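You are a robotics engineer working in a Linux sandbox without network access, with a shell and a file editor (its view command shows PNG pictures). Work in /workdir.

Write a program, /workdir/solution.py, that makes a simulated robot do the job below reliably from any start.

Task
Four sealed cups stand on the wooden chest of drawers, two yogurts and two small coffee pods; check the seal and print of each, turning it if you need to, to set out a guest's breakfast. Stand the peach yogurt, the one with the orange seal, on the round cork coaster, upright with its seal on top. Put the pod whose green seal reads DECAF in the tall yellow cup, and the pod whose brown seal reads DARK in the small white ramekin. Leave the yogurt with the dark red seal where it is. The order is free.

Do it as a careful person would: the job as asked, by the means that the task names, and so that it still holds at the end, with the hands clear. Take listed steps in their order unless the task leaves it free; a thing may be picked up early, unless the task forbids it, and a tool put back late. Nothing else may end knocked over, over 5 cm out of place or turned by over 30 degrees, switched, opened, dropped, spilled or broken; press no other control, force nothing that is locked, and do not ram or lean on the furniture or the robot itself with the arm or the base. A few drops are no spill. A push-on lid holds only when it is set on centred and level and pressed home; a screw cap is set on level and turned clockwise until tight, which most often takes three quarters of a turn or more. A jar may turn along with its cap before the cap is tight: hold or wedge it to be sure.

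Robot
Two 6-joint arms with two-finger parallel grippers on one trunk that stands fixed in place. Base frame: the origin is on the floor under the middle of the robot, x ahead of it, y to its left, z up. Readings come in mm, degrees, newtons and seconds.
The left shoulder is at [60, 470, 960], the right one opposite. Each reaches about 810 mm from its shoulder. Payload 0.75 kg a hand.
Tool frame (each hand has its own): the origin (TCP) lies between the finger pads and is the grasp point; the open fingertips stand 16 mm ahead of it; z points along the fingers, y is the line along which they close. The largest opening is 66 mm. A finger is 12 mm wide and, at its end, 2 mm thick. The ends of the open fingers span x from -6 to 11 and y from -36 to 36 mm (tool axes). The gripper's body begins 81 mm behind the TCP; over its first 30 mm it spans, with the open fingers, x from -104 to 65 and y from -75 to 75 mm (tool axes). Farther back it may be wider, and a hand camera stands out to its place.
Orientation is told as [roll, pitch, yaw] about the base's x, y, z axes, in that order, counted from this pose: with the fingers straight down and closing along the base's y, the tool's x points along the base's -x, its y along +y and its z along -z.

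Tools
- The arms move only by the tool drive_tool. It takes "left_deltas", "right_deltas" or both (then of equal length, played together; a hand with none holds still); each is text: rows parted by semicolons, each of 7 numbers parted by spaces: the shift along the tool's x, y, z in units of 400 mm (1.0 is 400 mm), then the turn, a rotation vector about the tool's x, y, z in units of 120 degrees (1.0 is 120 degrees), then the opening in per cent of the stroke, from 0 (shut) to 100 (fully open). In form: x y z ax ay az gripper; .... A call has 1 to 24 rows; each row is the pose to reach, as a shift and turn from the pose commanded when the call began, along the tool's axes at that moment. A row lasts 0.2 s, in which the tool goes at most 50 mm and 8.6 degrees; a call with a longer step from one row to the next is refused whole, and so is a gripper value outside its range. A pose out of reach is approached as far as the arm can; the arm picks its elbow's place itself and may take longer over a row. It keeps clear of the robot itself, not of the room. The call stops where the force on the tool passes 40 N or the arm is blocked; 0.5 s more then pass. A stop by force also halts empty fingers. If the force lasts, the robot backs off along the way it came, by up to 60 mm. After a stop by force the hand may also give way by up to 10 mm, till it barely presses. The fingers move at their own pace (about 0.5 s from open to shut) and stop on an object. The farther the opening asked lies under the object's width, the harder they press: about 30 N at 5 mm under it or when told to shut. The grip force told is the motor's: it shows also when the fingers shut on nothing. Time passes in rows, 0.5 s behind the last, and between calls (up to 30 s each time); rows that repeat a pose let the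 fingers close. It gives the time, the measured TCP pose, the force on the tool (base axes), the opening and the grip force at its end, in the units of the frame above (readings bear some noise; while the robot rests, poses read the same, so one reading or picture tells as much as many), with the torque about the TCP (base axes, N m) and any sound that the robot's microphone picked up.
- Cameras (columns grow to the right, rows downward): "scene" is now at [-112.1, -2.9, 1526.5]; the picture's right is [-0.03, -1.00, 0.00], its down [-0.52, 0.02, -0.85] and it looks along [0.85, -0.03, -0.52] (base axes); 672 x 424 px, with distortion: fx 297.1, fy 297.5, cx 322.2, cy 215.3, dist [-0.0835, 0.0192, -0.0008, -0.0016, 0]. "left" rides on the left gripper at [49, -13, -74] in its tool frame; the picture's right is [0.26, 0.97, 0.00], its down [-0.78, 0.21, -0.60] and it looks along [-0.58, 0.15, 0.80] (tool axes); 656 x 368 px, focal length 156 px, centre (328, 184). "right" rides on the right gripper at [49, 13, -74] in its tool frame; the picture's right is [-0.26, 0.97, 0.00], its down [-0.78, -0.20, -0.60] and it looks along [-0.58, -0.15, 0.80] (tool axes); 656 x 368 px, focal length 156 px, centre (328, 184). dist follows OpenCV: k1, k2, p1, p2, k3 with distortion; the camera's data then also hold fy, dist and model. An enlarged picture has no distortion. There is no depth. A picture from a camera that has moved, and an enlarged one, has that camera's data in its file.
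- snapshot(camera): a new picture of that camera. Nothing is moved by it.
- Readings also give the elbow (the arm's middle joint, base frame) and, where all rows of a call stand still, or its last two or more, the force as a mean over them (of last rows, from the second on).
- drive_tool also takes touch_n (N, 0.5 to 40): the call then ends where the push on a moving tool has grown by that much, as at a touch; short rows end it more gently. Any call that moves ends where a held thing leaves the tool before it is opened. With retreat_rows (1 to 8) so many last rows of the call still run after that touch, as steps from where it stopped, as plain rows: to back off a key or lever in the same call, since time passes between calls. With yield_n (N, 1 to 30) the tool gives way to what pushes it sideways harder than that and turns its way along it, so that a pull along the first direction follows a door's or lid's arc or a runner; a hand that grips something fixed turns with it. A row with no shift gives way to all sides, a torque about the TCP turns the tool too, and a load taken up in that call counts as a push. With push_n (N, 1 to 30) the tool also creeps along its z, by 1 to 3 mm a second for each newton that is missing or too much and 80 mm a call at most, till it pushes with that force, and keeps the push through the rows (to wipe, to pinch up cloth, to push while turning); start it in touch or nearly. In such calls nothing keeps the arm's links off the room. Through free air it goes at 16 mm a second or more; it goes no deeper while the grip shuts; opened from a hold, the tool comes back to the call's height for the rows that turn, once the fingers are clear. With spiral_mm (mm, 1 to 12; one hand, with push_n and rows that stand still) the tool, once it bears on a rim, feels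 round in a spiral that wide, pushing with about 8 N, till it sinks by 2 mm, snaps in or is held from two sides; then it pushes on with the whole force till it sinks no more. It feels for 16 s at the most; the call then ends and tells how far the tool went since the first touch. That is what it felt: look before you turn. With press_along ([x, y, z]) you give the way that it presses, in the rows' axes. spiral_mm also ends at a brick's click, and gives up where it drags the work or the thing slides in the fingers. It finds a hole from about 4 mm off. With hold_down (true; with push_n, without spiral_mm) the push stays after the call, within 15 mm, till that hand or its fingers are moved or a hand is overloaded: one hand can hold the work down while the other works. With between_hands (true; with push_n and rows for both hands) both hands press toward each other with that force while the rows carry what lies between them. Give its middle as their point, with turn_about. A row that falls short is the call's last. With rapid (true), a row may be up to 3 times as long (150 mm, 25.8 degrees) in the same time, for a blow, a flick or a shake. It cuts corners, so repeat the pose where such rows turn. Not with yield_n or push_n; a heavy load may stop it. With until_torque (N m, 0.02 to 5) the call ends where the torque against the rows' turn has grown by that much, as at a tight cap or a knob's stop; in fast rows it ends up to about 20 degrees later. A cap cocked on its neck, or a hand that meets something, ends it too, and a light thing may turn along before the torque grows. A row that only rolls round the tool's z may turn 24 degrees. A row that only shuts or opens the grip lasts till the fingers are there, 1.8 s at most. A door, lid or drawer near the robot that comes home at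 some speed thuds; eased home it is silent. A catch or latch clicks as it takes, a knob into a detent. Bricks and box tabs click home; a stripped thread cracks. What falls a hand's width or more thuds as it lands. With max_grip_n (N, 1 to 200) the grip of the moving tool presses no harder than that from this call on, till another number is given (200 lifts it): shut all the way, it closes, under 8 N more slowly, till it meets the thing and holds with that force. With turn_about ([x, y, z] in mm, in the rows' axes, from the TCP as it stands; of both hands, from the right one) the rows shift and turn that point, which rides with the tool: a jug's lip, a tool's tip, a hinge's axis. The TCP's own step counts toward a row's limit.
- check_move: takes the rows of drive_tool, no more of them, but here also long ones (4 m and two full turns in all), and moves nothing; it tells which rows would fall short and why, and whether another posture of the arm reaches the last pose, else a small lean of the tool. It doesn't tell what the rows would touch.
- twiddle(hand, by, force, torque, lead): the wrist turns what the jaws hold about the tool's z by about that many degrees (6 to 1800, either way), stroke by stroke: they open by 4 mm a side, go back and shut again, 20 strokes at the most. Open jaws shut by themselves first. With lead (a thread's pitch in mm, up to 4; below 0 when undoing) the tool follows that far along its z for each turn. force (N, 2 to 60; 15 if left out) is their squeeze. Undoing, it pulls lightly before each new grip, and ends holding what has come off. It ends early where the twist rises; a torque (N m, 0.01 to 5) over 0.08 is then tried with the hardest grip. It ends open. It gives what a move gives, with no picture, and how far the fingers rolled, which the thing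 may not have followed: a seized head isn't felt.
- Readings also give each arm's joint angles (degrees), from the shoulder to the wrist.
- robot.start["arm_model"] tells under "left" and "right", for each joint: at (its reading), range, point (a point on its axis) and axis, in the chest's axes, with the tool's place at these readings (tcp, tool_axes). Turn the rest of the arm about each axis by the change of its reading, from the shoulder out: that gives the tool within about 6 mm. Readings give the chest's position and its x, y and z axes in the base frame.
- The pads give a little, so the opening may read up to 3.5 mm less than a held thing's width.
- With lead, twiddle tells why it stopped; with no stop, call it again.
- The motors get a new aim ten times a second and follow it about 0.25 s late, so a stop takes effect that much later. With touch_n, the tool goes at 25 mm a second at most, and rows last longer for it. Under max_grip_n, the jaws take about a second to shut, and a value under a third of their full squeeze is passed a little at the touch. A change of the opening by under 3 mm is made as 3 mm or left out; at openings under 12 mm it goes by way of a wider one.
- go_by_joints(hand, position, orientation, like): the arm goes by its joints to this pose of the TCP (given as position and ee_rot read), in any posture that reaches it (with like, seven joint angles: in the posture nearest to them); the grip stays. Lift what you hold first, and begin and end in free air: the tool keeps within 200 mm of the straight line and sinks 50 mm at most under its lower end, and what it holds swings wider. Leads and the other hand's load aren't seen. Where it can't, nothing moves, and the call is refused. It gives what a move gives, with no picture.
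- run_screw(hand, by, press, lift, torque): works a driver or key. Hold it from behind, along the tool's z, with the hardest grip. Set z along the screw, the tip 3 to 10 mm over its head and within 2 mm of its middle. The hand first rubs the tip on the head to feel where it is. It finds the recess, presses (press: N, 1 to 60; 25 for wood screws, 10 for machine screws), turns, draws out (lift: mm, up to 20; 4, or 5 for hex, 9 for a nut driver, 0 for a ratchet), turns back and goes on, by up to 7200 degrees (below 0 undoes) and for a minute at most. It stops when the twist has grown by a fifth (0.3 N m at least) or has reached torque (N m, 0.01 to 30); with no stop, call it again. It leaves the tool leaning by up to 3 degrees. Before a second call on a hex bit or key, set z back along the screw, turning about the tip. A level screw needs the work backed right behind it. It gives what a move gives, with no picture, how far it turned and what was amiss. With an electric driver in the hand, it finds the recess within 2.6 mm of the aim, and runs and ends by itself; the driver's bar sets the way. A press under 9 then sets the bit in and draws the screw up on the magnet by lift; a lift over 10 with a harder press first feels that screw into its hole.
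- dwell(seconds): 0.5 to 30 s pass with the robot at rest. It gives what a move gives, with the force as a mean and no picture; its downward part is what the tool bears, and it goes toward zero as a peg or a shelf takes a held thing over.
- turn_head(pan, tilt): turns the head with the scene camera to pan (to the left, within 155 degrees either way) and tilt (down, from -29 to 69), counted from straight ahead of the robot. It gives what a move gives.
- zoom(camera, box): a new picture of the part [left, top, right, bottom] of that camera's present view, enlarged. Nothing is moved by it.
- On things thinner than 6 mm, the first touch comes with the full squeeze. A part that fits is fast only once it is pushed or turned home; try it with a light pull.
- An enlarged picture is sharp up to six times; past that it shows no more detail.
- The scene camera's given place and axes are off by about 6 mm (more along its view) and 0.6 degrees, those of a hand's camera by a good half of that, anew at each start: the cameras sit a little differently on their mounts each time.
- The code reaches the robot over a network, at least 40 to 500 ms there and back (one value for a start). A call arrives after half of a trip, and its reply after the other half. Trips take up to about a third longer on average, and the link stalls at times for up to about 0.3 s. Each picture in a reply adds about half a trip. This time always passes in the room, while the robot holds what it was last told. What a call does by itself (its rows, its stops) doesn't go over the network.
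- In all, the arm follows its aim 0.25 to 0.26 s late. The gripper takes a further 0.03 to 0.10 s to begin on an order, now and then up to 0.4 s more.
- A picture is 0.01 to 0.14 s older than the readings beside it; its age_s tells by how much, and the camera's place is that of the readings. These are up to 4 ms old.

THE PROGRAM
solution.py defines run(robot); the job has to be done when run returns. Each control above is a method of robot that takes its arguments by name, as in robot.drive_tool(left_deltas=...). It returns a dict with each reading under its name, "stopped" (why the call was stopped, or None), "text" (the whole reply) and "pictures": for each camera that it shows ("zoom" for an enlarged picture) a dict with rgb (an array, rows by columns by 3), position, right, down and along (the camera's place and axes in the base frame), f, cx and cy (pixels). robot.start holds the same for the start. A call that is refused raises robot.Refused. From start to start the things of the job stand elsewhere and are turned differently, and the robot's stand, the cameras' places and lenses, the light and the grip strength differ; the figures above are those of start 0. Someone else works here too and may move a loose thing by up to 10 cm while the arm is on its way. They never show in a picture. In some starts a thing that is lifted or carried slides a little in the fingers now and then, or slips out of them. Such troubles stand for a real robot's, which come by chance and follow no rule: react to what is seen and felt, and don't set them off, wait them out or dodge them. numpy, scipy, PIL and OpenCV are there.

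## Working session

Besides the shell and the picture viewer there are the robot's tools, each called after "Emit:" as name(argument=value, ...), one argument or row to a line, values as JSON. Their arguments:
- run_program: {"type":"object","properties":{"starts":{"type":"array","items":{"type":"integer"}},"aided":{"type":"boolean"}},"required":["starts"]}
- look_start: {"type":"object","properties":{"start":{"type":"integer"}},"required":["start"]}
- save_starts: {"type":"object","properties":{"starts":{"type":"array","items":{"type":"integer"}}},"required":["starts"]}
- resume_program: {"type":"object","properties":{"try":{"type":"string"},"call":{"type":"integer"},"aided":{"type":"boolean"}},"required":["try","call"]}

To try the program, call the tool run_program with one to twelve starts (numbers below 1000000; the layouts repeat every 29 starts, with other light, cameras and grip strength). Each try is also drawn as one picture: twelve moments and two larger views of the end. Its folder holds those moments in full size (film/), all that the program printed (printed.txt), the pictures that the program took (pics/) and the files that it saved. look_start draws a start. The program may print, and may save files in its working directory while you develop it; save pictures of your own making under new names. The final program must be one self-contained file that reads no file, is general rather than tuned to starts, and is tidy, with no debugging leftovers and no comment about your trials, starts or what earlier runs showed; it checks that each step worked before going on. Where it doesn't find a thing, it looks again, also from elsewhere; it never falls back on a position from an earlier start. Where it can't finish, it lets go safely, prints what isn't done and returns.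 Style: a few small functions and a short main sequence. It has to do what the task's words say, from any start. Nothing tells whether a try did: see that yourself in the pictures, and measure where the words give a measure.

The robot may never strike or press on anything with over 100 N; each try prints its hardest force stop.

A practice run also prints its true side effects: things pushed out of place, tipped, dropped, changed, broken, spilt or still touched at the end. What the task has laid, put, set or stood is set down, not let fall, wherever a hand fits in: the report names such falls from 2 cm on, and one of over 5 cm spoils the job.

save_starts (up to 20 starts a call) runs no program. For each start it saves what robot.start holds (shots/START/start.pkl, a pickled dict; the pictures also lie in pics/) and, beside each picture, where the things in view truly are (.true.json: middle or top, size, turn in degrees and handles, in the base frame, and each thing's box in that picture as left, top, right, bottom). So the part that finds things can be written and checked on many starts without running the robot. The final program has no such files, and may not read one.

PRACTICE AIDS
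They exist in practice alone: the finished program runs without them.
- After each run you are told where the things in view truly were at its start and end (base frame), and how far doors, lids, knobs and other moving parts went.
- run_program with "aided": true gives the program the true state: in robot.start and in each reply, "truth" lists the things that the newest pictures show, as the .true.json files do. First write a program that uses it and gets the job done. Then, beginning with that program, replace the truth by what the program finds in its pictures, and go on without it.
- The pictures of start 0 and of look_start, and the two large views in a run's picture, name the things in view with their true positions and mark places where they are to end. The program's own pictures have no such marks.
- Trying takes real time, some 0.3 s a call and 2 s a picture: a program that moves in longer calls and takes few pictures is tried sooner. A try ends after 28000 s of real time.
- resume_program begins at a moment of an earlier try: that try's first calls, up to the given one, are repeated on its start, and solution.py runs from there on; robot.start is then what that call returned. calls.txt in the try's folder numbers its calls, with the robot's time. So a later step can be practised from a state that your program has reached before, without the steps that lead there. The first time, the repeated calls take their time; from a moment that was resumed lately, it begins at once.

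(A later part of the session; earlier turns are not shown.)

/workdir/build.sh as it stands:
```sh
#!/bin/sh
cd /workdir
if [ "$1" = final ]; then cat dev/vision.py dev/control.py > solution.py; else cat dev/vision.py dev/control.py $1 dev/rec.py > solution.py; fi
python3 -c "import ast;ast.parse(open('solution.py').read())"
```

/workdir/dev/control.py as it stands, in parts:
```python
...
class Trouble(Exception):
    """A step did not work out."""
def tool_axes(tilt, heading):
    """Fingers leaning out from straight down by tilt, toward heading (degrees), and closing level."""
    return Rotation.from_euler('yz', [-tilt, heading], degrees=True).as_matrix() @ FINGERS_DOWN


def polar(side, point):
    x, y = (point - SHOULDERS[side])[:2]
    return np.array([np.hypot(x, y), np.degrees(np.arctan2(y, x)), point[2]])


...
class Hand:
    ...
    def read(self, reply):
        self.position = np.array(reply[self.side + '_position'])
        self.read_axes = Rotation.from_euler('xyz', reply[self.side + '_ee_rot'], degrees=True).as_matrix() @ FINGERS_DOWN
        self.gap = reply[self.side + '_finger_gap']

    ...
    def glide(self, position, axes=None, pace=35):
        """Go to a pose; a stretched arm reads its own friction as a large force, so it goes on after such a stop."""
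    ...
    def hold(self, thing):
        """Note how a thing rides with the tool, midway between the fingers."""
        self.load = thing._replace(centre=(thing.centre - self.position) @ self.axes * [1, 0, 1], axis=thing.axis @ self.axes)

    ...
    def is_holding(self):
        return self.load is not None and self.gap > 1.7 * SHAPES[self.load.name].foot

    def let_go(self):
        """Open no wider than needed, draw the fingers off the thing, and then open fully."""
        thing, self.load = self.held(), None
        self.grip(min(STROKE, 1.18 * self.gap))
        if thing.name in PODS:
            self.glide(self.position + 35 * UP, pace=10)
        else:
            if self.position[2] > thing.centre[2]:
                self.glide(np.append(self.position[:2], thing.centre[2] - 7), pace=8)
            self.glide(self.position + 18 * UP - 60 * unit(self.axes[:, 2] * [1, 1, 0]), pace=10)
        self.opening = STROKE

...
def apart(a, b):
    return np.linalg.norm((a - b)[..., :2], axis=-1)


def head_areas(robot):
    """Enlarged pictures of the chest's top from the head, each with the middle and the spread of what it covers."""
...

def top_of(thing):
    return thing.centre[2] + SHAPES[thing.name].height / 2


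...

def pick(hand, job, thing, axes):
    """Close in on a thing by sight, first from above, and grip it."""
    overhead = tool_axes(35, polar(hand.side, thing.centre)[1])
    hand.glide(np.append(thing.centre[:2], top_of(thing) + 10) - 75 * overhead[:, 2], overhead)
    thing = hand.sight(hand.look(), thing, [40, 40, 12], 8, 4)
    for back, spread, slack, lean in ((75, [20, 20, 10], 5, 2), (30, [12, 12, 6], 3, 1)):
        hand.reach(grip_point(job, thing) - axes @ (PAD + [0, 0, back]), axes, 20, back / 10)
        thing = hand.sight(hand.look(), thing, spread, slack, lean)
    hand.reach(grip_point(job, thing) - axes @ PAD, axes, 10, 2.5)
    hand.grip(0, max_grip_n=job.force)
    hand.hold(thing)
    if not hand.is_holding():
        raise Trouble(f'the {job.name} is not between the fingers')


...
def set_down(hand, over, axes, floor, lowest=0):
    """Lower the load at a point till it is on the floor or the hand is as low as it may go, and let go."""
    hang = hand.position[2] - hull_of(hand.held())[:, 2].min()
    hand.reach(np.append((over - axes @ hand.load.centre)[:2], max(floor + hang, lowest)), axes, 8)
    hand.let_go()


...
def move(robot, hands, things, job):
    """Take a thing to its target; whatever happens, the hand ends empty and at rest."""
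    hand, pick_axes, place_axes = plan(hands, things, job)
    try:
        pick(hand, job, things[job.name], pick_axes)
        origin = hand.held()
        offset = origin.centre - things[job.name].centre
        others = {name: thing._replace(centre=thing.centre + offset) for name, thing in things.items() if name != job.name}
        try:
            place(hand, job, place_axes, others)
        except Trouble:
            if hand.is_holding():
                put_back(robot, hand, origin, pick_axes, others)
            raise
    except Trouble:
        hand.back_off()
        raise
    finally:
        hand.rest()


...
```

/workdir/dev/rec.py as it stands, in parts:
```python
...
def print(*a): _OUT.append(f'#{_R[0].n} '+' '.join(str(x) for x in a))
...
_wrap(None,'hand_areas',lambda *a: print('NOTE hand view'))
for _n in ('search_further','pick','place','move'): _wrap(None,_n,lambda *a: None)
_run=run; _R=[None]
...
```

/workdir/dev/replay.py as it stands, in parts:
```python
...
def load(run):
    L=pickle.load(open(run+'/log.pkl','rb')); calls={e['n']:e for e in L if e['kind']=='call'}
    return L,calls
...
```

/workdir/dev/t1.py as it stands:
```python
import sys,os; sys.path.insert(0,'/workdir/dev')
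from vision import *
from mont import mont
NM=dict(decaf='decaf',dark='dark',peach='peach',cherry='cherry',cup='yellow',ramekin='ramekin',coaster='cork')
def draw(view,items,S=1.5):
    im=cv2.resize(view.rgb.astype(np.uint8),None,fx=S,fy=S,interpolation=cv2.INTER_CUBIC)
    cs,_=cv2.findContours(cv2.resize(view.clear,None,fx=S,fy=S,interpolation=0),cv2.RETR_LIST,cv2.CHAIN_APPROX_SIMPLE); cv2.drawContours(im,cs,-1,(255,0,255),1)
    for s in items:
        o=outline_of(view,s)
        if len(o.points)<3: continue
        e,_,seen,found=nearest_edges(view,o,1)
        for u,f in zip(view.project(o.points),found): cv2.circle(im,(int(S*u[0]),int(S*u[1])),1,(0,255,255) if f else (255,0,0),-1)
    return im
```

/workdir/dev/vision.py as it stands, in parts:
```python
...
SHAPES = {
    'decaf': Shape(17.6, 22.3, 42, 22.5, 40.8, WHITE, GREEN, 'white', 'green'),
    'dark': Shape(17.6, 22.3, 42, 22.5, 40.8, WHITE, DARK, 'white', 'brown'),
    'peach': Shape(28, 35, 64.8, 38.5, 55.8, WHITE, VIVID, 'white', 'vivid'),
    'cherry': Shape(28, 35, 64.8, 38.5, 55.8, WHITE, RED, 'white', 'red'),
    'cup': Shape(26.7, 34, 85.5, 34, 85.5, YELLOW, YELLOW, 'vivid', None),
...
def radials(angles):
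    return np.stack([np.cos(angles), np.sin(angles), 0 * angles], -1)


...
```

```bash
cd /workdir && cat dev/quals.sh; dev/quals.sh runs/016*; cat runs/016*/printed.txt; cat dev/slides.py | head -30; grep -h "held" runs/016*/out.txt | cut -c1-120
```

```text
#!/bin/sh
for d in "$@"; do echo "$(basename $d): $(grep -E '^#[0-9]+ +(see|held) ' $d/out.txt | awk '{printf "%s%s%s ", ($2=="held"?"h":""), substr($3,1,3), substr($NF,2)}')"; done
016_start2001: dec.97 dec.83 dec.76 hdec.60 cup.84 hdec.67 cup.92 dar.89 dar.91 dar.83 hdar.62 ram.89 hdar.61 ram.91 pea.85 pea.78 pea.89 hpea.84 coa.96 hpea.85 coa.96 
016_start2002: dec.95 dec.79 dec.90 hdec.74 cup.89 hdec.71 cup.91 dar.89 dar.78 dar.80 hdar.81 ram.80 hdar.75 ram.87 pea.76 pea.78 pea.86 hpea.86 coa.91 hpea.89 coa.89 
016_start2003: dec.98 dec.81 dec.92 hdec.77 cup.84 hdec.80 cup.00 dar.96 dar.96 dar.87 hdar.80 ram.93 hdar.79 ram.79 pea.80 pea.82 pea.77 hpea.83 coa.00 hpea.80 coa.92 
016_start2004: dec.96 dec.82 dec.93 hdec.69 cup.84 hdec.60 cup.88 dar.96 dar.93 dar.81 hdar.72 ram.91 hdar.71 ram.94 pea.78 pea.78 pea.83 hpea.83 coa.92 hpea.83 coa.98 
016_start2005: dec.92 dec.89 dec.66 hdec.52 cup.88 hdec.14 cup.94 dar.94 dar.91 dar.80 hdar.66 ram.96 hdar.64 ram.94 pea.82 pea.80 pea.79 hpea.80 coa.00 hpea.84 coa.96 
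016_start2006: dec.98 dec.81 dec.76 hdec.62 cup.93 hdec.52 cup.87 dar.95 dar.92 dar.85 hdar.64 ram.89 hdar.64 ram.89 pea.78 pea.77 pea.74 hpea.76 coa.83 hpea.88 coa.95 






import sys; sys.path.insert(0,'/workdir/dev')
from replay import *
from t1 import NM
for run in sys.argv[1:]:
    L,calls=load(run); out=[]; cur=None
    for n,c in calls.items():
        if c['name']!='drive_tool': continue
        side='left' if 'left_deltas' in c['kw'] else 'right'; r=c['r']; p=np.array(r[side+'_position'])
        shut=float(c['kw'][side+'_deltas'].split()[-1])<1
        if not shut: cur=None; continue
        ts=[(np.linalg.norm(np.array(t['centre'])-p),t) for t in r.get('truth') or [] if any(t['name'].startswith(k) for k in('decaf','dark','peach'))]
        if not ts: continue
        d,t=min(ts,key=lambda x:x[0])
        if cur is None: cur=[]; out.append((t['name'][:4],cur))
        cur.append(round(t['centre'][2]-p[2]))
    print(os.path.basename(run),' | '.join(f"{k} "+' '.join(str(x-v[0]) for x in v[1:]) for k,v in out))
#20   held decaf [ 458.    42.2 1133.8] moved [ 0.2 -1.   1.9] lean 2.3 q 0.60
#22   held decaf [ 476.8   12.7 1135.3] moved [-0.4  0.4  0.3] lean 1.7 q 0.67
#47   held dark [ 365.5  -72.7 1089.4] moved [-1.  -0.7 -0.7] lean 0.8 q 0.62
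#49   held dark [ 372.   -70.8 1090.5] moved [-1.2 -0.7 -0. ] lean 0.1 q 0.61
#74   held peach [ 371.1  123.  1068. ] moved [ 0.4 -0.5 -0.4] lean 1.9 q 0.84
#76   held peach [ 369.3  122.7 1068. ] moved [ 0.6 -0.4 -0. ] lean 0.4 q 0.85
#21   held decaf [ 480.3  115.8 1127.6] moved [-0.8 -0.5  0.8] lean 3.7 q 0.74
#23   held decaf [ 512.9   90.1 1133.1] moved [-0.7 -0.5  0.1] lean 0.3 q 0.71
#50   held dark [ 369.1   25.8 1083.9] moved [ 0.3  0.9 -0.4] lean 0.5 q 0.81
#52   held dark [ 372.1   31.4 1082.7] moved [-0.3  0.2  0.2] lean 0.1 q 0.75
#79   held peach [ 378.7  231.4 1050. ] moved [  0.3  -0.2 -10.3] lean 2.0 q 0.86
#82   held peach [ 375.6  231.1 1062.8] moved [ 0.4 -0.   0.2] lean 0.5 q 0.89
#20   held decaf [ 488.8   94.9 1128.2] moved [ 0.  -0.9  1. ] lean 3.5 q 0.77
#22   held decaf [ 507.7   79.2 1128.4] moved [-0.2 -0.5  0. ] lean 0.6 q 0.80
#48   held dark [ 358.7  -54.9 1087.1] moved [-0.   0.5 -0.6] lean 0.3 q 0.80
#50   held dark [ 365.3  -61.5 1088.2] moved [0.  0.4 0. ] lean 0.1 q 0.79
#78   held peach [ 380.4  228.6 1060.3] moved [ 1.7 -1.3  0.8] lean 1.1 q 0.83
#80   held peach [ 367.7  215.7 1059.3] moved [ 1.6 -1.4 -0.2] lean 0.9 q 0.80
#19   held decaf [ 450.5   96.3 1133.8] moved [ 0.5 -1.5  1.2] lean 2.7 q 0.69
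#21   held decaf [ 475.5   73.4 1135.7] moved [-2.5  2.1  0.1] lean 0.4 q 0.60
#48   held dark [ 382.1  -39.  1086. ] moved [ 0.6  0.8 -1.3] lean 0.6 q 0.72
#50   held dark [ 383.5  -39.  1085.5] moved [0.7 0.6 0.1] lean 0.5 q 0.71
#76   held peach [ 387.   209.  1065.6] moved [-0.2  0.9  1. ] lean 2.5 q 0.83
#78   held peach [ 383.   208.  1067.8] moved [-0.2  0.9 -0. ] lean 0.2 q 0.83
#19   held decaf [ 580.4   69.5 1136.8] moved [-1.7  2.7 -1. ] lean 3.4 q 0.52
#22   held decaf [ 611.8   66.  1133.9] moved [-0.2 -0.2 -6.1] lean 0.4 q 0.14
#49   held dark [ 371.5  -16.4 1086.9] moved [ 0.2  0.5 -1.2] lean 0.4 q 0.66
#51   held dark [ 370.5  -20.7 1087.5] moved [0.2 0.5 0. ] lean 0.1 q 0.64
#78   held peach [ 381.1  195.4 1069.4] moved [-0.5  0.8  0.9] lean 1.7 q 0.80
#81   held peach [ 379.2  191.9 1076.8] moved [-0.4  0.9 -0. ] lean 0.2 q 0.84
#19   held decaf [ 491.9   70.4 1125.2] moved [ 1.2 -1.5  0.4] lean 1.5 q 0.62
#21   held decaf [ 526.3   48.5 1121.6] moved [-0.2  0.7 -0.9] lean 1.5 q 0.52
#47   held dark [ 372.2  -20.6 1087.6] moved [-0.5 -0.3 -0.4] lean 0.9 q 0.64
#49   held dark [ 370.6  -16.  1087.1] moved [-0.5 -0.3 -0. ] lean 0.1 q 0.64
#76   held peach [ 384.1  207.8 1046.1] moved [  0.9  -0.  -13.6] lean 3.8 q 0.76
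#79   held peach [ 375.8  208.8 1064.8] moved [-2.9  2.2  2.4] lean 2.2 q 0.88
```

View /workdir/runs/016_start2003/film.png

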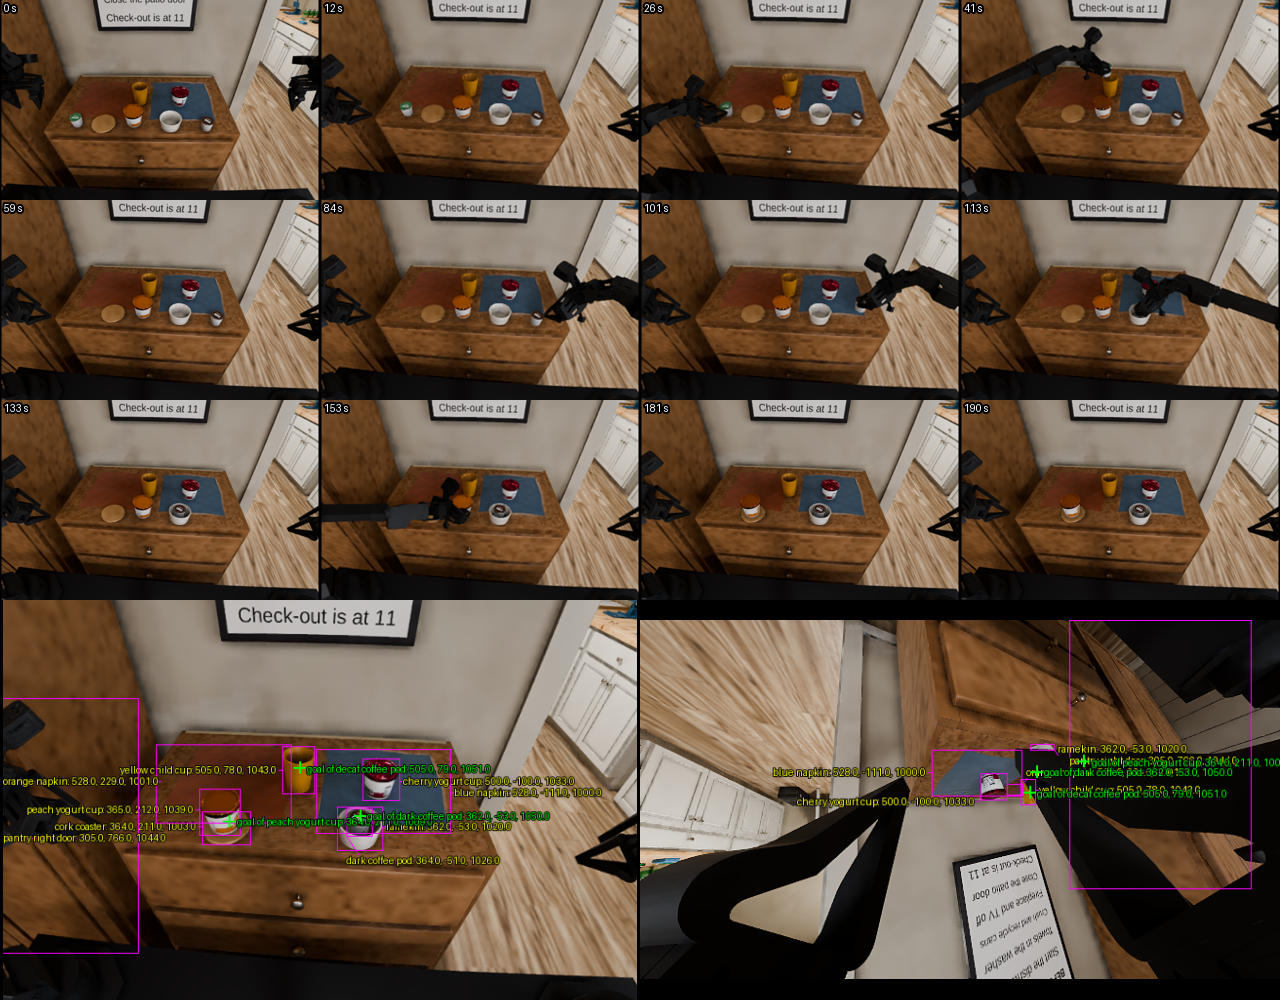

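```bash
cd /workdir && cat dev/show.py && tail -c 300 solution.py && grep -c "out of reach" solution.py && sed -n 1,75p runs/016_start2005/out.txt | cut -c1-150 && ls runs/016_start2005/pics | head -50
```

```text
import sys; sys.path.insert(0,'/workdir/dev')
from replay import *
# usage: show.py cols scale run:start:n,n ... [raw]
cols=int(sys.argv[1]); S=float(sys.argv[2]); ims=[];lab=[]; raw='raw' in sys.argv
for a in sys.argv[3:]:
    if a=='raw': continue
    run=rundir(a); L,calls=load(run)
    for n in map(int,a.split(':')[2].split(',')):
        k,p=picture(run,calls,n); es=[e for e in L if e['kind']=='locate' and e['n']==n and (k!='zoom' or e['out'][3]>.4)]
        v=view_of(run,calls,es[-1])[1] if es else View(p)
        im=cv2.resize(p['rgb'],None,fx=S,fy=S,interpolation=cv2.INTER_CUBIC) if raw else draw(v,[Thing(*e['out']) for e in es],S)
        ims.append(im[:int(240*S),int(150*S):int(510*S)].copy() if k in('left','right') else cv2.resize(im,(int(360*S),int(360*S*im.shape[0]/im.shape[1])),interpolation=cv2.INTER_AREA)[:int(240*S)]); lab.append(f"{a.split(':')[1]}/{n} "+' '.join(f"{e['out'][0][:3]}{e['out'][3]:.2f}" for e in es if k!='zoom'))
mont(ims,cols,'/workdir/m.png',lab)
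ry: _run(_R[0])
    except Exception: print('CRASH',_tb.format_exc())
    finally:
        _pk.dump(_LOG,open('log.pkl','wb')); open('out.txt','w').write('\n'.join(_OUT)+'\n')
        _bi.print('\n'.join(l[:160] for l in _OUT if any(k in l for k in('NOTE','TROUBLE','CRASH','Not done','not done'))))
2
#2      glide l [ 216.  361. 1160.] miss [ 0.8 -0.3 -1.1] gap 65.9
#3      glide r [ 240. -470. 1160.] miss [ 0.4  0.8 -0.5] gap 65.9
#4      glide r [ 216. -361. 1160.] miss [ 1.8  0.7 -4.1] gap 65.9
#8 SURVEY deca(371,320)0.89 dark(361,-169)0.97 peac(374,77)0.86 cher(517,-109)0.85 cup(623,40)0.74 rame(383,-25)0.92 coas(388,180)1.00
#8 PLAN decaf left [[-55.0, -26.0], [-68.0, -37.0]]
#9      glide l [ 332.  339. 1113.] miss [-1.9 -4.8 -2.3] gap 65.9
#10   mount [ 46.3 -10.3 -69.6] 1.0
#10   see decaf [ 345.4  304.5 1028.8] moved [-25.7 -15.8   7.8] lean 7.1 q 0.92
#10       twist [-5.8  0.6  4.1] [ 349.   314.9 1025.4]
#11      glide l [ 289.  344. 1082.] miss [-0.2 -0.7 -1.2] gap 65.9
#12   see decaf [ 352.4  324.4 1030.3] moved [3.3 9.5 5. ] lean 1.9 q 0.89
#12       twist [-5.7  2.5  3.8] [ 350.7  325.  1028.1]
#13      glide l [ 324.  338. 1059.] miss [-0.2 -0.  -0.2] gap 65.9
#14   see decaf [ 357.4  327.3 1028.6] moved [6.7 2.3 0.5] lean 1.0 q 0.66
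#14       twist [-5.8  3.5  3.9] [ 357.   327.6 1028.1]
#15      glide l [ 352.  330. 1041.] miss [ 0.5 -0.9  0.6] gap 65.9
#16   grip 0 gap 40.3
#17      glide l [ 353.  330. 1154.] miss [ 1.3  0.7 -0.3] gap 40.3
#18      glide l [ 575.   73. 1154.] miss [-0.7  2.   4.1] gap 40.3
#19   held decaf [ 580.4   69.5 1136.8] moved [-1.7  2.7 -1. ] lean 3.4 q 0.52
#19   see cup [ 609.9   66.9 1050.6] moved [ 0.7 19.5  0.8] lean 0.7 q 0.88
#19       twist [-5.8  2.8  4. ] [ 610.9   66.4 1051. ]
#20      glide l [ 576.   71. 1158.] miss [-0.5 -0.1 -0.7] gap 40.3
#21      glide l [ 605.   71. 1158.] miss [-1.1  0.4  4.2] gap 40.3
#22   held decaf [ 611.8   66.  1133.9] moved [-0.2 -0.2 -6.1] lean 0.4 q 0.14
#22   see cup [ 609.1   62.2 1051.7] moved [-1.8 -4.2  0.7] lean 0.8 q 0.94
#22       twist [-5.8  3.6  3.8] [ 607.7   62.7 1051.6]
#23      glide l [ 602.   67. 1158.] miss [ 1.3 -0.1 -5.6] gap 40.3
#24      glide l [ 602.   67. 1158.] miss [ 0.9 -0.6 -3.8] gap 40.3
#25      glide l [ 602.   67. 1111.] miss [-1.5  1.1  3.1] gap 40.3
#26      glide l [ 602.   67. 1111.] miss [ 1.1 -0.1  1.6] gap 40.3
#27   grip 47.6 gap 47.3
#28      glide l [ 600.   68. 1146.] miss [ 0.4 -1.8 -7.9] gap 47.3
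#29      glide l [ 216.  361. 1160.] miss [ 0.5 -1.6 -0.7] gap 65.9
#33 SURVEY dark(361,-169)0.97 peac(374,77)0.82 cher(517,-109)0.85 cup(624,39)0.75 rame(383,-25)0.92 coas(388,180)1.00
#37 SURVEY dark(361,-169)0.98 peac(374,77)0.85 cher(517,-108)0.83 cup(624,39)0.76 rame(383,-25)0.91 coas(388,180)1.00
#37 PLAN dark right [[-35.0, 45.0], [-35.0, 54.0]]
#38      glide r [ 331. -199. 1113.] miss [-1.3 -1.9  3. ] gap 65.9
#39   mount [ 49.   13.7 -71.4] 1.0
#39   see dark [ 349.9 -166.8 1021.1] moved [-11.2   2.    0.1] lean 2.4 q 0.94
#39       twist [-1.4 -1.7  1. ] [ 349.9 -163.  1022.5]
#40      glide r [ 317. -196. 1099.] miss [-0.4 -1.6  1.3] gap 65.9
#41   see dark [ 350.  -163.1 1023.4] moved [ 0.1 -0.1  0.9] lean 0.4 q 0.91
#41       twist [-1.6 -1.4  1.1] [ 349.5 -163.2 1023.1]
#42      glide r [ 335. -177. 1062.] miss [-0.5  0.3  0.2] gap 65.9
#43   see dark [ 349.4 -161.3 1021.7] moved [-0.   1.9 -1.5] lean 0.2 q 0.80
#43       twist [-1.6 -1.6  1.1] [ 349.5 -161.2 1021.7]
#44      glide r [ 347. -163. 1036.] miss [-2.3  2.7  3.9] gap 65.9
#45      glide r [ 347. -163. 1036.] miss [-1.4 -0.1 -1.3] gap 65.9
#46   grip 0 gap 41.3
#47      glide r [ 348. -162. 1107.] miss [-1.6  0.6  0.6] gap 41.3
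#48      glide r [ 370.  -19. 1107.] miss [-0.4 -0.5  1.9] gap 41.3
#49   held dark [ 371.5  -16.4 1086.9] moved [ 0.2  0.5 -1.2] lean 0.4 q 0.66
#49   see ramekin [ 372.5  -20.3 1019. ] moved [ 1.6 -3.  -2.4] lean 1.9 q 0.96
#49       twist [-1.9  0.3  1.3] [ 370.5  -22.3 1019.1]
#50      glide r [ 369.  -24. 1107.] miss [ 0.3 -1.2  1.2] gap 41.3
#51   held dark [ 370.5  -20.7 1087.5] moved [0.2 0.5 0. ] lean 0.1 q 0.64
#51   see ramekin [ 370.8  -22.1 1019.3] moved [0.3 0.3 0.2] lean 1.9 q 0.94
#51       twist [-1.5 -1.6  1.1] [ 373.   -20.1 1019.4]
#52      glide r [ 372.  -22. 1107.] miss [-2.7  1.5  1.3] gap 41.3
#53      glide r [ 372.  -22. 1047.] miss [-3.   1.6 -0. ] gap 41.3
#54      glide r [ 372.  -22. 1047.] miss [ 0.9  0.1 -0.2] gap 41.3
#55   grip 48.7 gap 48.3
#56      glide r [ 371.  -22. 1083.] miss [-1.7  0.8 -1.4] gap 48.3
#57      glide r [ 373.  -22. 1140.] miss [-1.7  0.6  1.5] gap 65.9
#58      glide r [ 216. -361. 1160.] miss [-0.2 -0.  -0.2] gap 65.9
#62 SURVEY dark(392,-25)0.76 peac(374,77)0.82 cher(517,-109)0.83 cup(623,39)0.77 rame(383,-25)0.90 coas(388,180)1.00
#66 SURVEY dark(392,-25)0.75 peac(374,77)0.82 cher(517,-108)0.83 cup(624,39)0.77 rame(383,-25)0.89 coas(388,180)1.00
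#66 PLAN peach left [[-55.0, -41.0], [-55.0, -42.0]]
#67      glide l [ 347.  111. 1136.] miss [5.7 4.5 0.8] gap 65.9
#68   see peach [ 357.1   85.2 1037.2] moved [-16.6   7.7   4.8] lean 2.8 q 0.82
#68       twist [-6.   0.8  4.1] [ 360.4   81.7 1038.6]
#69      glide l [ 310.  126. 1072.] miss [ 0.1 -0.4 -1.3] gap 65.9
#70   see peach [ 364.6   94.4 1034.3] moved [ 4.2 12.7 -4.4] lean 1.4 q 0.80
#70       twist [-5.7 -0.5  3.9] [ 365.2   93.6 1035.7]
000_left.json
000_left.png
000_right.json
000_right.png
000_scene.json
000_scene.png
007_scene.json
007_scene.png
008_zoom.json
008_zoom.png
009_zoom.json
009_zoom.png
010_zoom.json
010_zoom.png
013_left.json
013_left.png
015_left.json
015_left.png
018_left.json
018_left.png
025_left.json
025_left.png
028_left.json
028_left.png
039_scene.json
039_scene.png
040_zoom.json
040_zoom.png
041_zoom.json
041_zoom.png
042_zoom.json
042_zoom.png
043_scene.json
043_scene.png
044_zoom.json
044_zoom.png
045_zoom.json
045_zoom.png
046_zoom.json
046_zoom.png
049_right.json
049_right.png
051_right.json
051_right.png
053_right.json
053_right.png
061_right.json
061_right.png
063_right.json
063_right.png
```

```bash
cd /workdir && cp dev/control.py dev/control_v6.py && python3 - <<'E'
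p='dev/control.py'; s=open(p).read()
def rep(a,b):
    global s
    assert s.count(a)==1,a
    s=s.replace(a,b)
rep("""    def let_go(self):
        \"\"\"Open no wider than needed, draw the fingers off the thing, and then open fully.\"\"\"
""","""    def check_load(self):
        if not self.is_holding():
            raise Trouble(f'the {self.load.name} is not between the fingers')

    def let_go(self):
        \"\"\"Open no wider than needed, draw the fingers off the thing, and then open fully.\"\"\"
""")
rep("""    hand.hold(thing)
    if not hand.is_holding():
        raise Trouble(f'the {job.name} is not between the fingers')
""","""    hand.hold(thing)
    hand.check_load()
""")
rep("""    if not hand.is_holding():
        raise Trouble(f'the {hand.load.name} has left the fingers')
    view, load""","""    hand.check_load()
    view, load""")
rep("""axes, 8)
    hand.let_go()""","""axes, 8)
    hand.check_load()
    hand.let_go()""")
rep("""def top_of(thing):""","""def check_unmoved(robot, things):
    \"\"\"Make sure that the head does not now see a thing somewhere else.\"\"\"
    for name, seen in search(head_areas(robot)).items():
        if name in things and seen.quality > 0.65 and apart(seen.centre, things[name].centre) > 15:
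            raise Trouble(f'the {name} has been moved')


def top_of(thing):""")
rep("""def pick(hand, job, thing, axes):
    \"\"\"Close in on a thing by sight, first from above, and grip it.\"\"\"
    overhead = tool_axes(35, polar(hand.side, thing.centre)[1])
    hand.glide(np.append(thing.centre[:2], top_of(thing) + 10) - 75 * overhead[:, 2], overhead)
""","""def hover(hand, thing):
    \"\"\"Bring the hand above a thing, higher than anything that stands on the chest.\"\"\"
    overhead = tool_axes(35, polar(hand.side, thing.centre)[1])
    hand.glide(np.append(thing.centre[:2], top_of(thing) + 10) - 75 * overhead[:, 2], overhead)


def pick(hand, job, thing, axes):
    \"\"\"Close in on a thing by sight and grip it.\"\"\"
""")
rep("""    try:
        pick(hand, job, things[job.name], pick_axes)
""","""    try:
        hover(hand, things[job.name])
        check_unmoved(robot, things)
        pick(hand, job, things[job.name], pick_axes)
""")
open(p,'w').write(s)
p='dev/rec.py'; s=open(p).read()
rep("('search_further','pick','place','move')","('search_further','check_unmoved','pick','place','move')")
open(p,'w').write(s)
E
cat > dev/hook_mover.py <<'E'

# test hook: each job's first survey shows its thing or its target somewhere else, as if it were moved afterwards
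_search,_finish,_pick,_hover=search,finish,pick,hover; _fake={}; _tested=set()
def finish(robot,hands,job):
    if job.name not in _tested:
        _tested.add(job.name)
        rng=np.random.default_rng(int(abs(hands[0].position[0]*1000))+len(_tested))
        _fake.update(name=[job.name,job.target][rng.integers(2)],until=['hover','pick'][int(rng.random()<.75)],rng=rng,at=None)
    return _finish(robot,hands,job)
def search(*a,**k):
    T=_search(*a,**k); n=_fake.get('name')
    if n in T:
        for _ in range(500):
            if _fake['at'] is not None: break
            c=T[n].centre+_fake['rng'].uniform(20,100)*radials(_fake['rng'].uniform(0,6.28))
            if 340<c[0]<600 and all(apart(c,t.centre)>SHAPES[n].cap+SHAPES[m].cap+15 for m,t in T.items() if m!=n):
                _fake['at']=c; print('NOTE fake',n,(c-T[n].centre).round(),'until',_fake['until'])
        if _fake['at'] is not None: T[n]=T[n]._replace(centre=_fake['at'])
    return T
def hover(*a):
    _hover(*a)
    if _fake.get('until')=='hover': _fake.clear()
def pick(*a):
    _fake.clear(); return _pick(*a)
E
./build.sh dev/hook_mover.py
```

```text
(no output)
```

Emit:
run_program(
  starts=[2010,2011,2012,2013,2014],
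  aided=true,
)

```text
start 2010: the program ran to its end; ended at 282 s after 140 calls; force stops 0; side effects: none; picture: runs/017_start2010/film.png
truly, at the start (base frame, mm): peach yogurt cup middle [360.0, 80.0, 1033.0], turned 90.0 degrees; cork coaster middle [371.0, 197.0, 1004.0], turned 93.0 degrees; decaf coffee pod middle [362.0, 302.0, 1021.0], turned -1.0 degrees; yellow child cup middle [491.0, 79.0, 1043.0], turned 72.0 degrees; dark coffee pod middle [338.0, -108.0, 1021.0], turned 80.0 degrees; ramekin middle [370.0, -20.0, 1021.0], turned 90.0 degrees; orange napkin middle [528.0, 229.0, 1001.0], its own corners [[389.0, 371.0, 1001.0], [386.0, 100.0, 1001.0], [659.0, 92.0, 1001.0], [662.0, 363.0, 1001.0]], 100% lying open; pantry right door middle [305.0, 766.0, 1044.0], turned to 0.0 degrees (shut 0.0, open 100.0); cherry yogurt cup middle [500.0, -100.0, 1033.0], turned 90.0 degrees
truly, at the end (base frame, mm): peach yogurt cup middle [368.0, 198.0, 1039.0], turned 107.0 degrees; cork coaster middle [370.0, 197.0, 1003.0], turned 93.0 degrees; decaf coffee pod middle [490.0, 84.0, 1027.0], turned -21.0 degrees; yellow child cup middle [489.0, 82.0, 1043.0], turned 74.0 degrees; dark coffee pod middle [373.0, -20.0, 1026.0], turned 82.0 degrees; ramekin middle [371.0, -20.0, 1021.0], turned 90.0 degrees; orange napkin middle [528.0, 229.0, 1001.0], its own corners [[389.0, 370.0, 1001.0], [386.0, 100.0, 1001.0], [659.0, 92.0, 1001.0], [662.0, 363.0, 1001.0]], 100% lying open; cherry yogurt cup middle [500.0, -100.0, 1033.0], turned 90.0 degrees; pantry right door middle [305.0, 766.0, 1044.0], turned to 0.0 degrees (shut 0.0, open 100.0); blue napkin middle [528.0, -111.0, 1000.0], its own corners [[389.0, 31.0, 1001.0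], [386.0, -240.0, 1001.0], [659.0, -248.0, 1002.0], [662.0, 23.0, 1002.0]], 100% lying open
truly, parts that move: pantry right door turns from 0 (shut) to 100 (open) degrees: 0 at the start, 0 to 0 on the way, 0 at the end; linen chest top drawer slides from 0 (shut) to 280 (open) mm: 0 at the start, 0 to 0 on the way, 0 at the end; linen chest second drawer slides from 0 (shut) to 280 (open) mm: -0 at the start, -0 to -0 on the way, -0 at the end
#8 NOTE fake decaf [23. 61.  0.] until pick
#24 TROUBLE sight the cup is not seen from the left hand
#34 NOTE put back
#75 NOTE fake ramekin [43. -9.  0.] until pick
#109 NOTE fake peach [-26.  12.   0.] until pick

start 2011: the program ran to its end; ended at 221 s after 133 calls; force stops 0; side effects: none; picture: runs/017_start2011/film.png
truly, at the start (base frame, mm): peach yogurt cup middle [360.0, 80.0, 1033.0], turned 90.0 degrees; cork coaster middle [355.0, 185.0, 1003.0], turned -173.0 degrees; decaf coffee pod middle [349.0, 276.0, 1021.0], turned -88.0 degrees; yellow child cup middle [605.0, 71.0, 1043.0], turned -14.0 degrees; dark coffee pod middle [346.0, -183.0, 1021.0], turned -146.0 degrees; ramekin middle [371.0, -51.0, 1021.0], turned 56.0 degrees; orange napkin middle [528.0, 229.0, 1001.0], its own corners [[389.0, 371.0, 1001.0], [386.0, 100.0, 1001.0], [659.0, 92.0, 1001.0], [662.0, 363.0, 1001.0]], 100% lying open; pantry right door middle [305.0, 766.0, 1044.0], turned to 0.0 degrees (shut 0.0, open 100.0); cherry yogurt cup middle [500.0, -100.0, 1033.0], turned 90.0 degrees
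truly, at the end (base frame, mm): peach yogurt cup middle [352.0, 185.0, 1039.0], turned 77.0 degrees; cork coaster middle [354.0, 185.0, 1003.0], turned -173.0 degrees; yellow child cup middle [607.0, 73.0, 1043.0], turned -17.0 degrees; dark coffee pod middle [376.0, -52.0, 1026.0], turned -145.0 degrees; ramekin middle [373.0, -52.0, 1021.0], turned 56.0 degrees; orange napkin middle [528.0, 229.0, 1001.0], its own corners [[389.0, 370.0, 1001.0], [386.0, 100.0, 1001.0], [659.0, 92.0, 1001.0], [662.0, 363.0, 1001.0]], 100% lying open; cherry yogurt cup middle [500.0, -100.0, 1033.0], turned 90.0 degrees; pantry right door middle [305.0, 766.0, 1044.0], turned to 0.0 degrees (shut 0.0, open 100.0); blue napkin middle [528.0, -111.0, 1000.0], its own corners [[389.0, 31.0, 1001.0], [386.0, -240.0, 1001.0], [659.0, -248.0, 1002.0], [662.0, 23.0, 1002.0]], 100% lying open
truly, parts that move: pantry right door turns from 0 (shut) to 100 (open) degrees: 0 at the start, 0 to 0 on the way, 0 at the end; linen chest top drawer slides from 0 (shut) to 280 (open) mm: 0 at the start, 0 to 0 on the way, 0 at the end; linen chest second drawer slides from 0 (shut) to 280 (open) mm: -0 at the start, -0 to -0 on the way, -0 at the end
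#8 NOTE fake cup [-43.  -4.   0.] until hover
#13 TROUBLE check_unmoved the cup has been moved
#55 NOTE fake ramekin [ 30. -40.   0.] until pick
#88 NOTE fake coaster [42. 16.  0.] until hover
#93 TROUBLE check_unmoved the coaster has been moved

start 2012: the program ran to its end; ended at 223 s after 115 calls; force stops 0; side effects: none; picture: runs/017_start2012/film.png
truly, at the start (base frame, mm): peach yogurt cup middle [386.0, 74.0, 1033.0], turned -3.0 degrees; cork coaster middle [373.0, 180.0, 1004.0], turned 90.0 degrees; decaf coffee pod middle [353.0, 314.0, 1021.0], turned -70.0 degrees; yellow child cup middle [579.0, 34.0, 1043.0], turned 137.0 degrees; dark coffee pod middle [341.0, -149.0, 1021.0], turned 92.0 degrees; ramekin middle [371.0, -52.0, 1021.0], turned 137.0 degrees; orange napkin middle [528.0, 229.0, 1001.0], its own corners [[389.0, 371.0, 1001.0], [386.0, 100.0, 1000.0], [659.0, 92.0, 1001.0], [662.0, 363.0, 1001.0]], 100% lying open; pantry right door middle [305.0, 766.0, 1044.0], turned to 0.0 degrees (shut 0.0, open 100.0); cherry yogurt cup middle [500.0, -100.0, 1033.0], turned 90.0 degrees
truly, at the end (base frame, mm): peach yogurt cup middle [372.0, 183.0, 1039.0], turned -15.0 degrees; cork coaster middle [372.0, 180.0, 1004.0], turned 90.0 degrees; yellow child cup middle [579.0, 34.0, 1043.0], turned 137.0 degrees; dark coffee pod middle [370.0, -55.0, 1026.0], turned 95.0 degrees; ramekin middle [371.0, -52.0, 1021.0], turned 138.0 degrees; orange napkin middle [528.0, 229.0, 1001.0], its own corners [[389.0, 370.0, 1001.0], [386.0, 100.0, 1001.0], [659.0, 92.0, 1001.0], [662.0, 363.0, 1001.0]], 100% lying open; cherry yogurt cup middle [500.0, -100.0, 1033.0], turned 90.0 degrees; blue napkin middle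 [528.0, -111.0, 1000.0], its own corners [[389.0, 31.0, 1001.0], [386.0, -240.0, 1001.0], [659.0, -248.0, 1002.0], [662.0, 23.0, 1002.0]], 100% lying open; pantry right door middle [305.0, 766.0, 1044.0], turned to 0.0 degrees (shut 0.0, open 100.0)
truly, parts that move: pantry right door turns from 0 (shut) to 100 (open) degrees: 0 at the start, 0 to 0 on the way, 0 at the end; linen chest top drawer slides from 0 (shut) to 280 (open) mm: 0 at the start, 0 to 0 on the way, 0 at the end; linen chest second drawer slides from 0 (shut) to 280 (open) mm: -0 at the start, -0 to -0 on the way, -0 at the end
#8 NOTE fake cup [-4. 33.  0.] until pick
#40 NOTE fake ramekin [ 30. -40.   0.] until pick
#72 NOTE fake coaster [42. 16.  0.] until hover
#77 TROUBLE check_unmoved the coaster has been moved

start 2013: the program ran to its end; ended at 318 s after 167 calls; force stops 0; side effects: none; picture: runs/017_start2013/film.png
truly, at the start (base frame, mm): peach yogurt cup middle [360.0, 80.0, 1033.0], turned 90.0 degrees; cork coaster middle [373.0, 180.0, 1004.0], turned 90.0 degrees; decaf coffee pod middle [350.0, 313.0, 1021.0], turned 101.0 degrees; yellow child cup middle [472.0, 87.0, 1043.0], turned 100.0 degrees; dark coffee pod middle [356.0, -133.0, 1021.0], turned -12.0 degrees; ramekin middle [370.0, -20.0, 1021.0], turned 90.0 degrees; orange napkin middle [528.0, 229.0, 1001.0], its own corners [[389.0, 371.0, 1001.0], [386.0, 100.0, 1001.0], [659.0, 92.0, 1001.0], [662.0, 363.0, 1001.0]], 100% lying open; pantry right door middle [305.0, 766.0, 1044.0], turned to 0.0 degrees (shut 0.0, open 100.0); cherry yogurt cup middle [500.0, -100.0, 1033.0], turned 90.0 degrees
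truly, at the end (base frame, mm): peach yogurt cup middle [370.0, 181.0, 1039.0], turned 106.0 degrees; cork coaster middle [373.0, 180.0, 1004.0], turned 90.0 degrees; decaf coffee pod middle [468.0, 89.0, 1027.0], turned 103.0 degrees; yellow child cup middle [471.0, 89.0, 1043.0], turned 97.0 degrees; dark coffee pod middle [372.0, -23.0, 1026.0], turned -1.0 degrees; ramekin middle [371.0, -21.0, 1021.0], turned 90.0 degrees; orange napkin middle [528.0, 229.0, 1001.0], its own corners [[389.0, 371.0, 1001.0], [386.0, 100.0, 1001.0], [659.0, 92.0, 1001.0], [662.0, 363.0, 1001.0]], 100% lying open; cherry yogurt cup middle [500.0, -100.0, 1033.0], turned 90.0 degrees; pantry right door middle [305.0, 766.0, 1044.0], turned to 0.0 degrees (shut 0.0, open 100.0); blue napkin middle [528.0, -111.0, 1000.0], its own corners [[389.0, 31.0, 1001.0], [386.0, -240.0, 1001.0], [659.0, -248.0, 1002.0], [662.0, 23.0, 1002.0]], 100% lying open
truly, parts that move: pantry right door turns from 0 (shut) to 100 (open) degrees: 0 at the start, 0 to 0 on the way, 0 at the end; linen chest top drawer slides from 0 (shut) to 280 (open) mm: 0 at the start, 0 to 0 on the way, 0 at the end; linen chest second drawer slides from 0 (shut) to 280 (open) mm: -0 at the start, -0 to -0 on the way, -0 at the end
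#8 NOTE fake decaf [23. 61.  0.] until pick
#23 TROUBLE sight the cup is not seen from the left hand
#32 NOTE put back
#70 NOTE fake ramekin [61.  9.  0.] until pick
#85 TROUBLE sight the ramekin is not seen from the right hand
#94 NOTE put back
#136 NOTE fake coaster [35. 20.  0.] until pick

start 2014: the program ran to its end; ended at 285 s after 149 calls; force stops 0; side effects: none; picture: runs/017_start2014/film.png
truly, at the start (base frame, mm): peach yogurt cup middle [360.0, 80.0, 1033.0], turned 90.0 degrees; cork coaster middle [375.0, 236.0, 1004.0], turned -5.0 degrees; decaf coffee pod middle [347.0, 336.0, 1021.0], turned 173.0 degrees; yellow child cup middle [518.0, 87.0, 1043.0], turned 161.0 degrees; dark coffee pod middle [342.0, -107.0, 1021.0], turned -179.0 degrees; ramekin middle [370.0, -20.0, 1021.0], turned 90.0 degrees; orange napkin middle [528.0, 229.0, 1001.0], its own corners [[389.0, 371.0, 1001.0], [386.0, 100.0, 1001.0], [659.0, 92.0, 1001.0], [662.0, 363.0, 1001.0]], 100% lying open; pantry right door middle [305.0, 766.0, 1044.0], turned to 0.0 degrees (shut 0.0, open 100.0); cherry yogurt cup middle [500.0, -100.0, 1033.0], turned 90.0 degrees
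truly, at the end (base frame, mm): peach yogurt cup middle [369.0, 242.0, 1039.0], turned 110.0 degrees; cork coaster middle [375.0, 235.0, 1004.0], turned -5.0 degrees; yellow child cup middle [516.0, 90.0, 1043.0], turned 164.0 degrees; dark coffee pod middle [376.0, -20.0, 1027.0], turned -175.0 degrees; ramekin middle [371.0, -21.0, 1021.0], turned 90.0 degrees; orange napkin middle [528.0, 229.0, 1001.0], its own corners [[389.0, 371.0, 1001.0], [386.0, 100.0, 1001.0], [659.0, 92.0, 1001.0], [662.0, 363.0, 1001.0]], 100% lying open; cherry yogurt cup middle [500.0, -100.0, 1033.0], turned 90.0 degrees; pantry right door middle [305.0, 766.0, 1044.0], turned to 0.0 degrees (shut 0.0, open 100.0); blue napkin middle [528.0, -111.0, 1000.0], its own corners [[389.0, 31.0, 1001.0], [386.0, -240.0, 1001.0], [659.0, -248.0, 1002.0], [662.0, 23.0, 1002.0]], 100% lying open
truly, parts that move: pantry right door turns from 0 (shut) to 100 (open) degrees: 0 at the start, 0 to 0 on the way, 0 at the end; linen chest top drawer slides from 0 (shut) to 280 (open) mm: 0 at the start, 0 to 0 on the way, 0 at the end; linen chest second drawer slides from 0 (shut) to 280 (open) mm: -0 at the start, -0 to -0 on the way, -0 at the end
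#8 NOTE fake decaf [14. 24.  0.] until pick
#38 NOTE fake ramekin [-24.  -6.   0.] until hover
#43 TROUBLE check_unmoved the ramekin has been moved
#81 NOTE fake coaster [-27.  20.   0.] until pick
#96 TROUBLE sight the coaster is not seen from the left hand
#107 NOTE put back
```

```bash
cd /workdir && grep -h SURVEY runs/017_start2012/out.txt runs/017_start2014/out.txt | cut -c1-170; dev/quals.sh runs/017*; grep -h "  T " runs/017_start2010/out.txt runs/017_start2013/out.txt| grep -v -E "T (decaf|dark|peach)" | head
```

```text
#8 SURVEY deca(356,308)0.99 dark(341,-154)0.98 peac(387,67)0.86 cher(500,-106)0.92 cup(576,61)0.87 rame(371,-58)0.98 coas(375,173)1.00
#13 SURVEY deca(356,308)0.99 dark(341,-154)0.97 peac(387,67)0.88 cher(500,-106)0.90 cup(576,61)0.87 rame(371,-58)0.97 coas(375,173)1.00
#36 SURVEY dark(341,-154)0.97 peac(387,67)0.89 cher(500,-106)0.93 cup(581,28)0.90 rame(371,-58)0.98 coas(375,173)1.00
#40 SURVEY dark(341,-154)0.98 peac(387,67)0.86 cher(500,-106)0.92 cup(580,28)0.86 rame(400,-98)0.98 coas(375,173)1.00
#45 SURVEY dark(341,-154)0.98 peac(387,67)0.92 cher(500,-106)0.93 cup(580,28)0.80 rame(400,-98)0.98 coas(375,173)1.00
#68 SURVEY dark(376,-62)0.78 peac(387,67)0.85 cher(500,-106)0.93 cup(581,28)0.84 rame(370,-58)0.99 coas(375,173)1.00
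#72 SURVEY dark(376,-62)0.80 peac(387,67)0.89 cher(500,-106)0.91 cup(581,28)0.89 rame(370,-58)1.00 coas(417,189)1.00
#77 SURVEY dark(376,-62)0.79 peac(387,67)0.84 cher(500,-106)0.92 cup(580,28)0.84 rame(370,-58)0.97 coas(375,173)1.00
#84 SURVEY dark(376,-62)0.81 peac(387,67)0.89 cher(500,-106)0.90 cup(580,28)0.85 rame(370,-58)0.99 coas(375,173)1.00
#89 SURVEY dark(376,-62)0.80 peac(387,67)0.85 cher(500,-106)0.92 cup(581,28)0.89 rame(370,-58)1.00 coas(375,173)1.00
#111 SURVEY dark(376,-62)0.81 peac(380,178)0.89 cher(500,-106)0.91 cup(580,28)0.87 rame(370,-58)0.99 coas(374,173)1.00
#115 SURVEY dark(376,-62)0.78 peac(380,178)0.90 cher(500,-106)0.91 cup(580,28)0.85 rame(370,-58)0.99 coas(374,173)1.00
#8 SURVEY deca(364,362)0.99 dark(337,-103)1.00 peac(358,82)0.85 cher(492,-97)0.86 cup(514,86)0.78 rame(365,-17)0.97 coas(375,237)1.00
#13 SURVEY deca(364,362)0.99 dark(337,-103)0.99 peac(358,82)0.86 cher(492,-97)0.86 cup(514,86)0.76 rame(365,-17)0.97 coas(375,237)1.00
#34 SURVEY dark(337,-103)0.99 peac(358,82)0.86 cher(492,-97)0.86 cup(512,89)0.79 rame(365,-17)0.95 coas(375,237)1.00
#38 SURVEY dark(337,-103)0.99 peac(358,82)0.87 cher(492,-97)0.86 cup(512,89)0.82 rame(341,-23)0.97 coas(375,237)1.00
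#43 SURVEY dark(337,-103)0.91 peac(358,82)0.86 cher(492,-98)0.90 cup(512,89)0.82 rame(365,-17)0.97 coas(375,237)1.00
#50 SURVEY dark(337,-103)0.98 peac(358,82)0.90 cher(492,-97)0.84 cup(512,89)0.78 rame(365,-17)0.97 coas(375,237)1.00
#55 SURVEY dark(337,-103)0.94 peac(358,82)0.86 cher(492,-98)0.88 cup(512,89)0.80 rame(365,-17)0.95 coas(375,237)1.00
#77 SURVEY dark(378,-18)0.78 peac(358,82)0.87 cher(492,-97)0.85 cup(512,89)0.83 rame(366,-18)0.97 coas(375,237)1.00
#81 SURVEY dark(378,-18)0.77 peac(358,82)0.86 cher(492,-97)0.87 cup(512,89)0.85 rame(366,-18)0.99 coas(348,258)1.00
#86 SURVEY dark(378,-18)0.78 peac(358,82)0.82 cher(492,-97)0.87 cup(512,89)0.77 rame(366,-18)0.96 coas(348,258)1.00
#102 SURVEY dark(378,-18)0.79 cher(492,-97)0.89 cup(513,89)0.63 rame(366,-18)0.99 coas(376,237)0.96
#115 SURVEY dark(378,-18)0.79 peac(360,85)0.88 cher(492,-97)0.85 cup(512,89)0.77 rame(366,-18)0.99 coas(375,237)1.00
#120 SURVEY dark(378,-18)0.80 peac(360,85)0.86 cher(492,-97)0.86 cup(512,89)0.80 rame(366,-18)0.99 coas(375,237)1.00
#145 SURVEY dark(378,-18)0.80 peac(376,246)0.89 cher(492,-97)0.86 cup(512,89)0.87 rame(366,-18)0.99 coas(376,236)0.97
#149 SURVEY dark(378,-18)0.78 peac(376,246)0.90 cher(492,-97)0.86 cup(512,89)0.89 rame(366,-18)0.99 coas(376,236)1.00
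017_start2010: dec.94 dec.85 dec.78 hdec.71 cup.24 dec.97 dec.83 dec.79 hdec.80 cup.88 hdec.74 cup.92 dar.95 dar.72 dar.76 hdar.80 ram.71 hdar.65 ram.93 pea.85 pea.80 pea.81 hpea.95 coa.00 hpea.95 coa.00 
017_start2011: dec.92 dec.85 dec.63 hdec.15 cup.77 hdec.30 cup.92 dar.95 dar.89 dar.91 hdar.66 ram.91 hdar.61 ram.93 pea.80 pea.71 pea.81 hpea.81 coa.91 hpea.75 coa.93 
017_start2012: dec.98 dec.94 dec.71 hdec.33 cup.82 hdec.26 cup.96 dar.95 dar.91 dar.84 hdar.71 ram.90 hdar.67 ram.95 pea.83 pea.90 pea.72 hpea.97 coa.00 hpea.94 coa.97 
017_start2013: dec.98 dec.95 dec.92 hdec.71 cup.21 dec.99 dec.91 dec.92 hdec.76 cup.90 hdec.78 cup.73 dar.96 dar.95 dar.90 hdar.98 ram.29 dar.98 dar.92 dar.82 hdar.71 ram.93 hdar.69 ram.92 pea.84 pea.82 pea.79 hpea.97 coa.97 hpea.96 coa.00 
017_start2014: dec.95 dec.84 dec.84 hdec.86 cup.94 hdec.68 cup.94 dar.95 dar.89 dar.80 hdar.72 ram.92 hdar.67 ram.92 pea.88 pea.79 pea.48 hpea.63 coa.27 pea.92 pea.80 pea.75 hpea.84 coa.00 hpea.78 coa.77 
#65         T yellow [489.0, 82.0, 1043.0] 1
#60         T yellow [471.0, 89.0, 1043.0] 1
```

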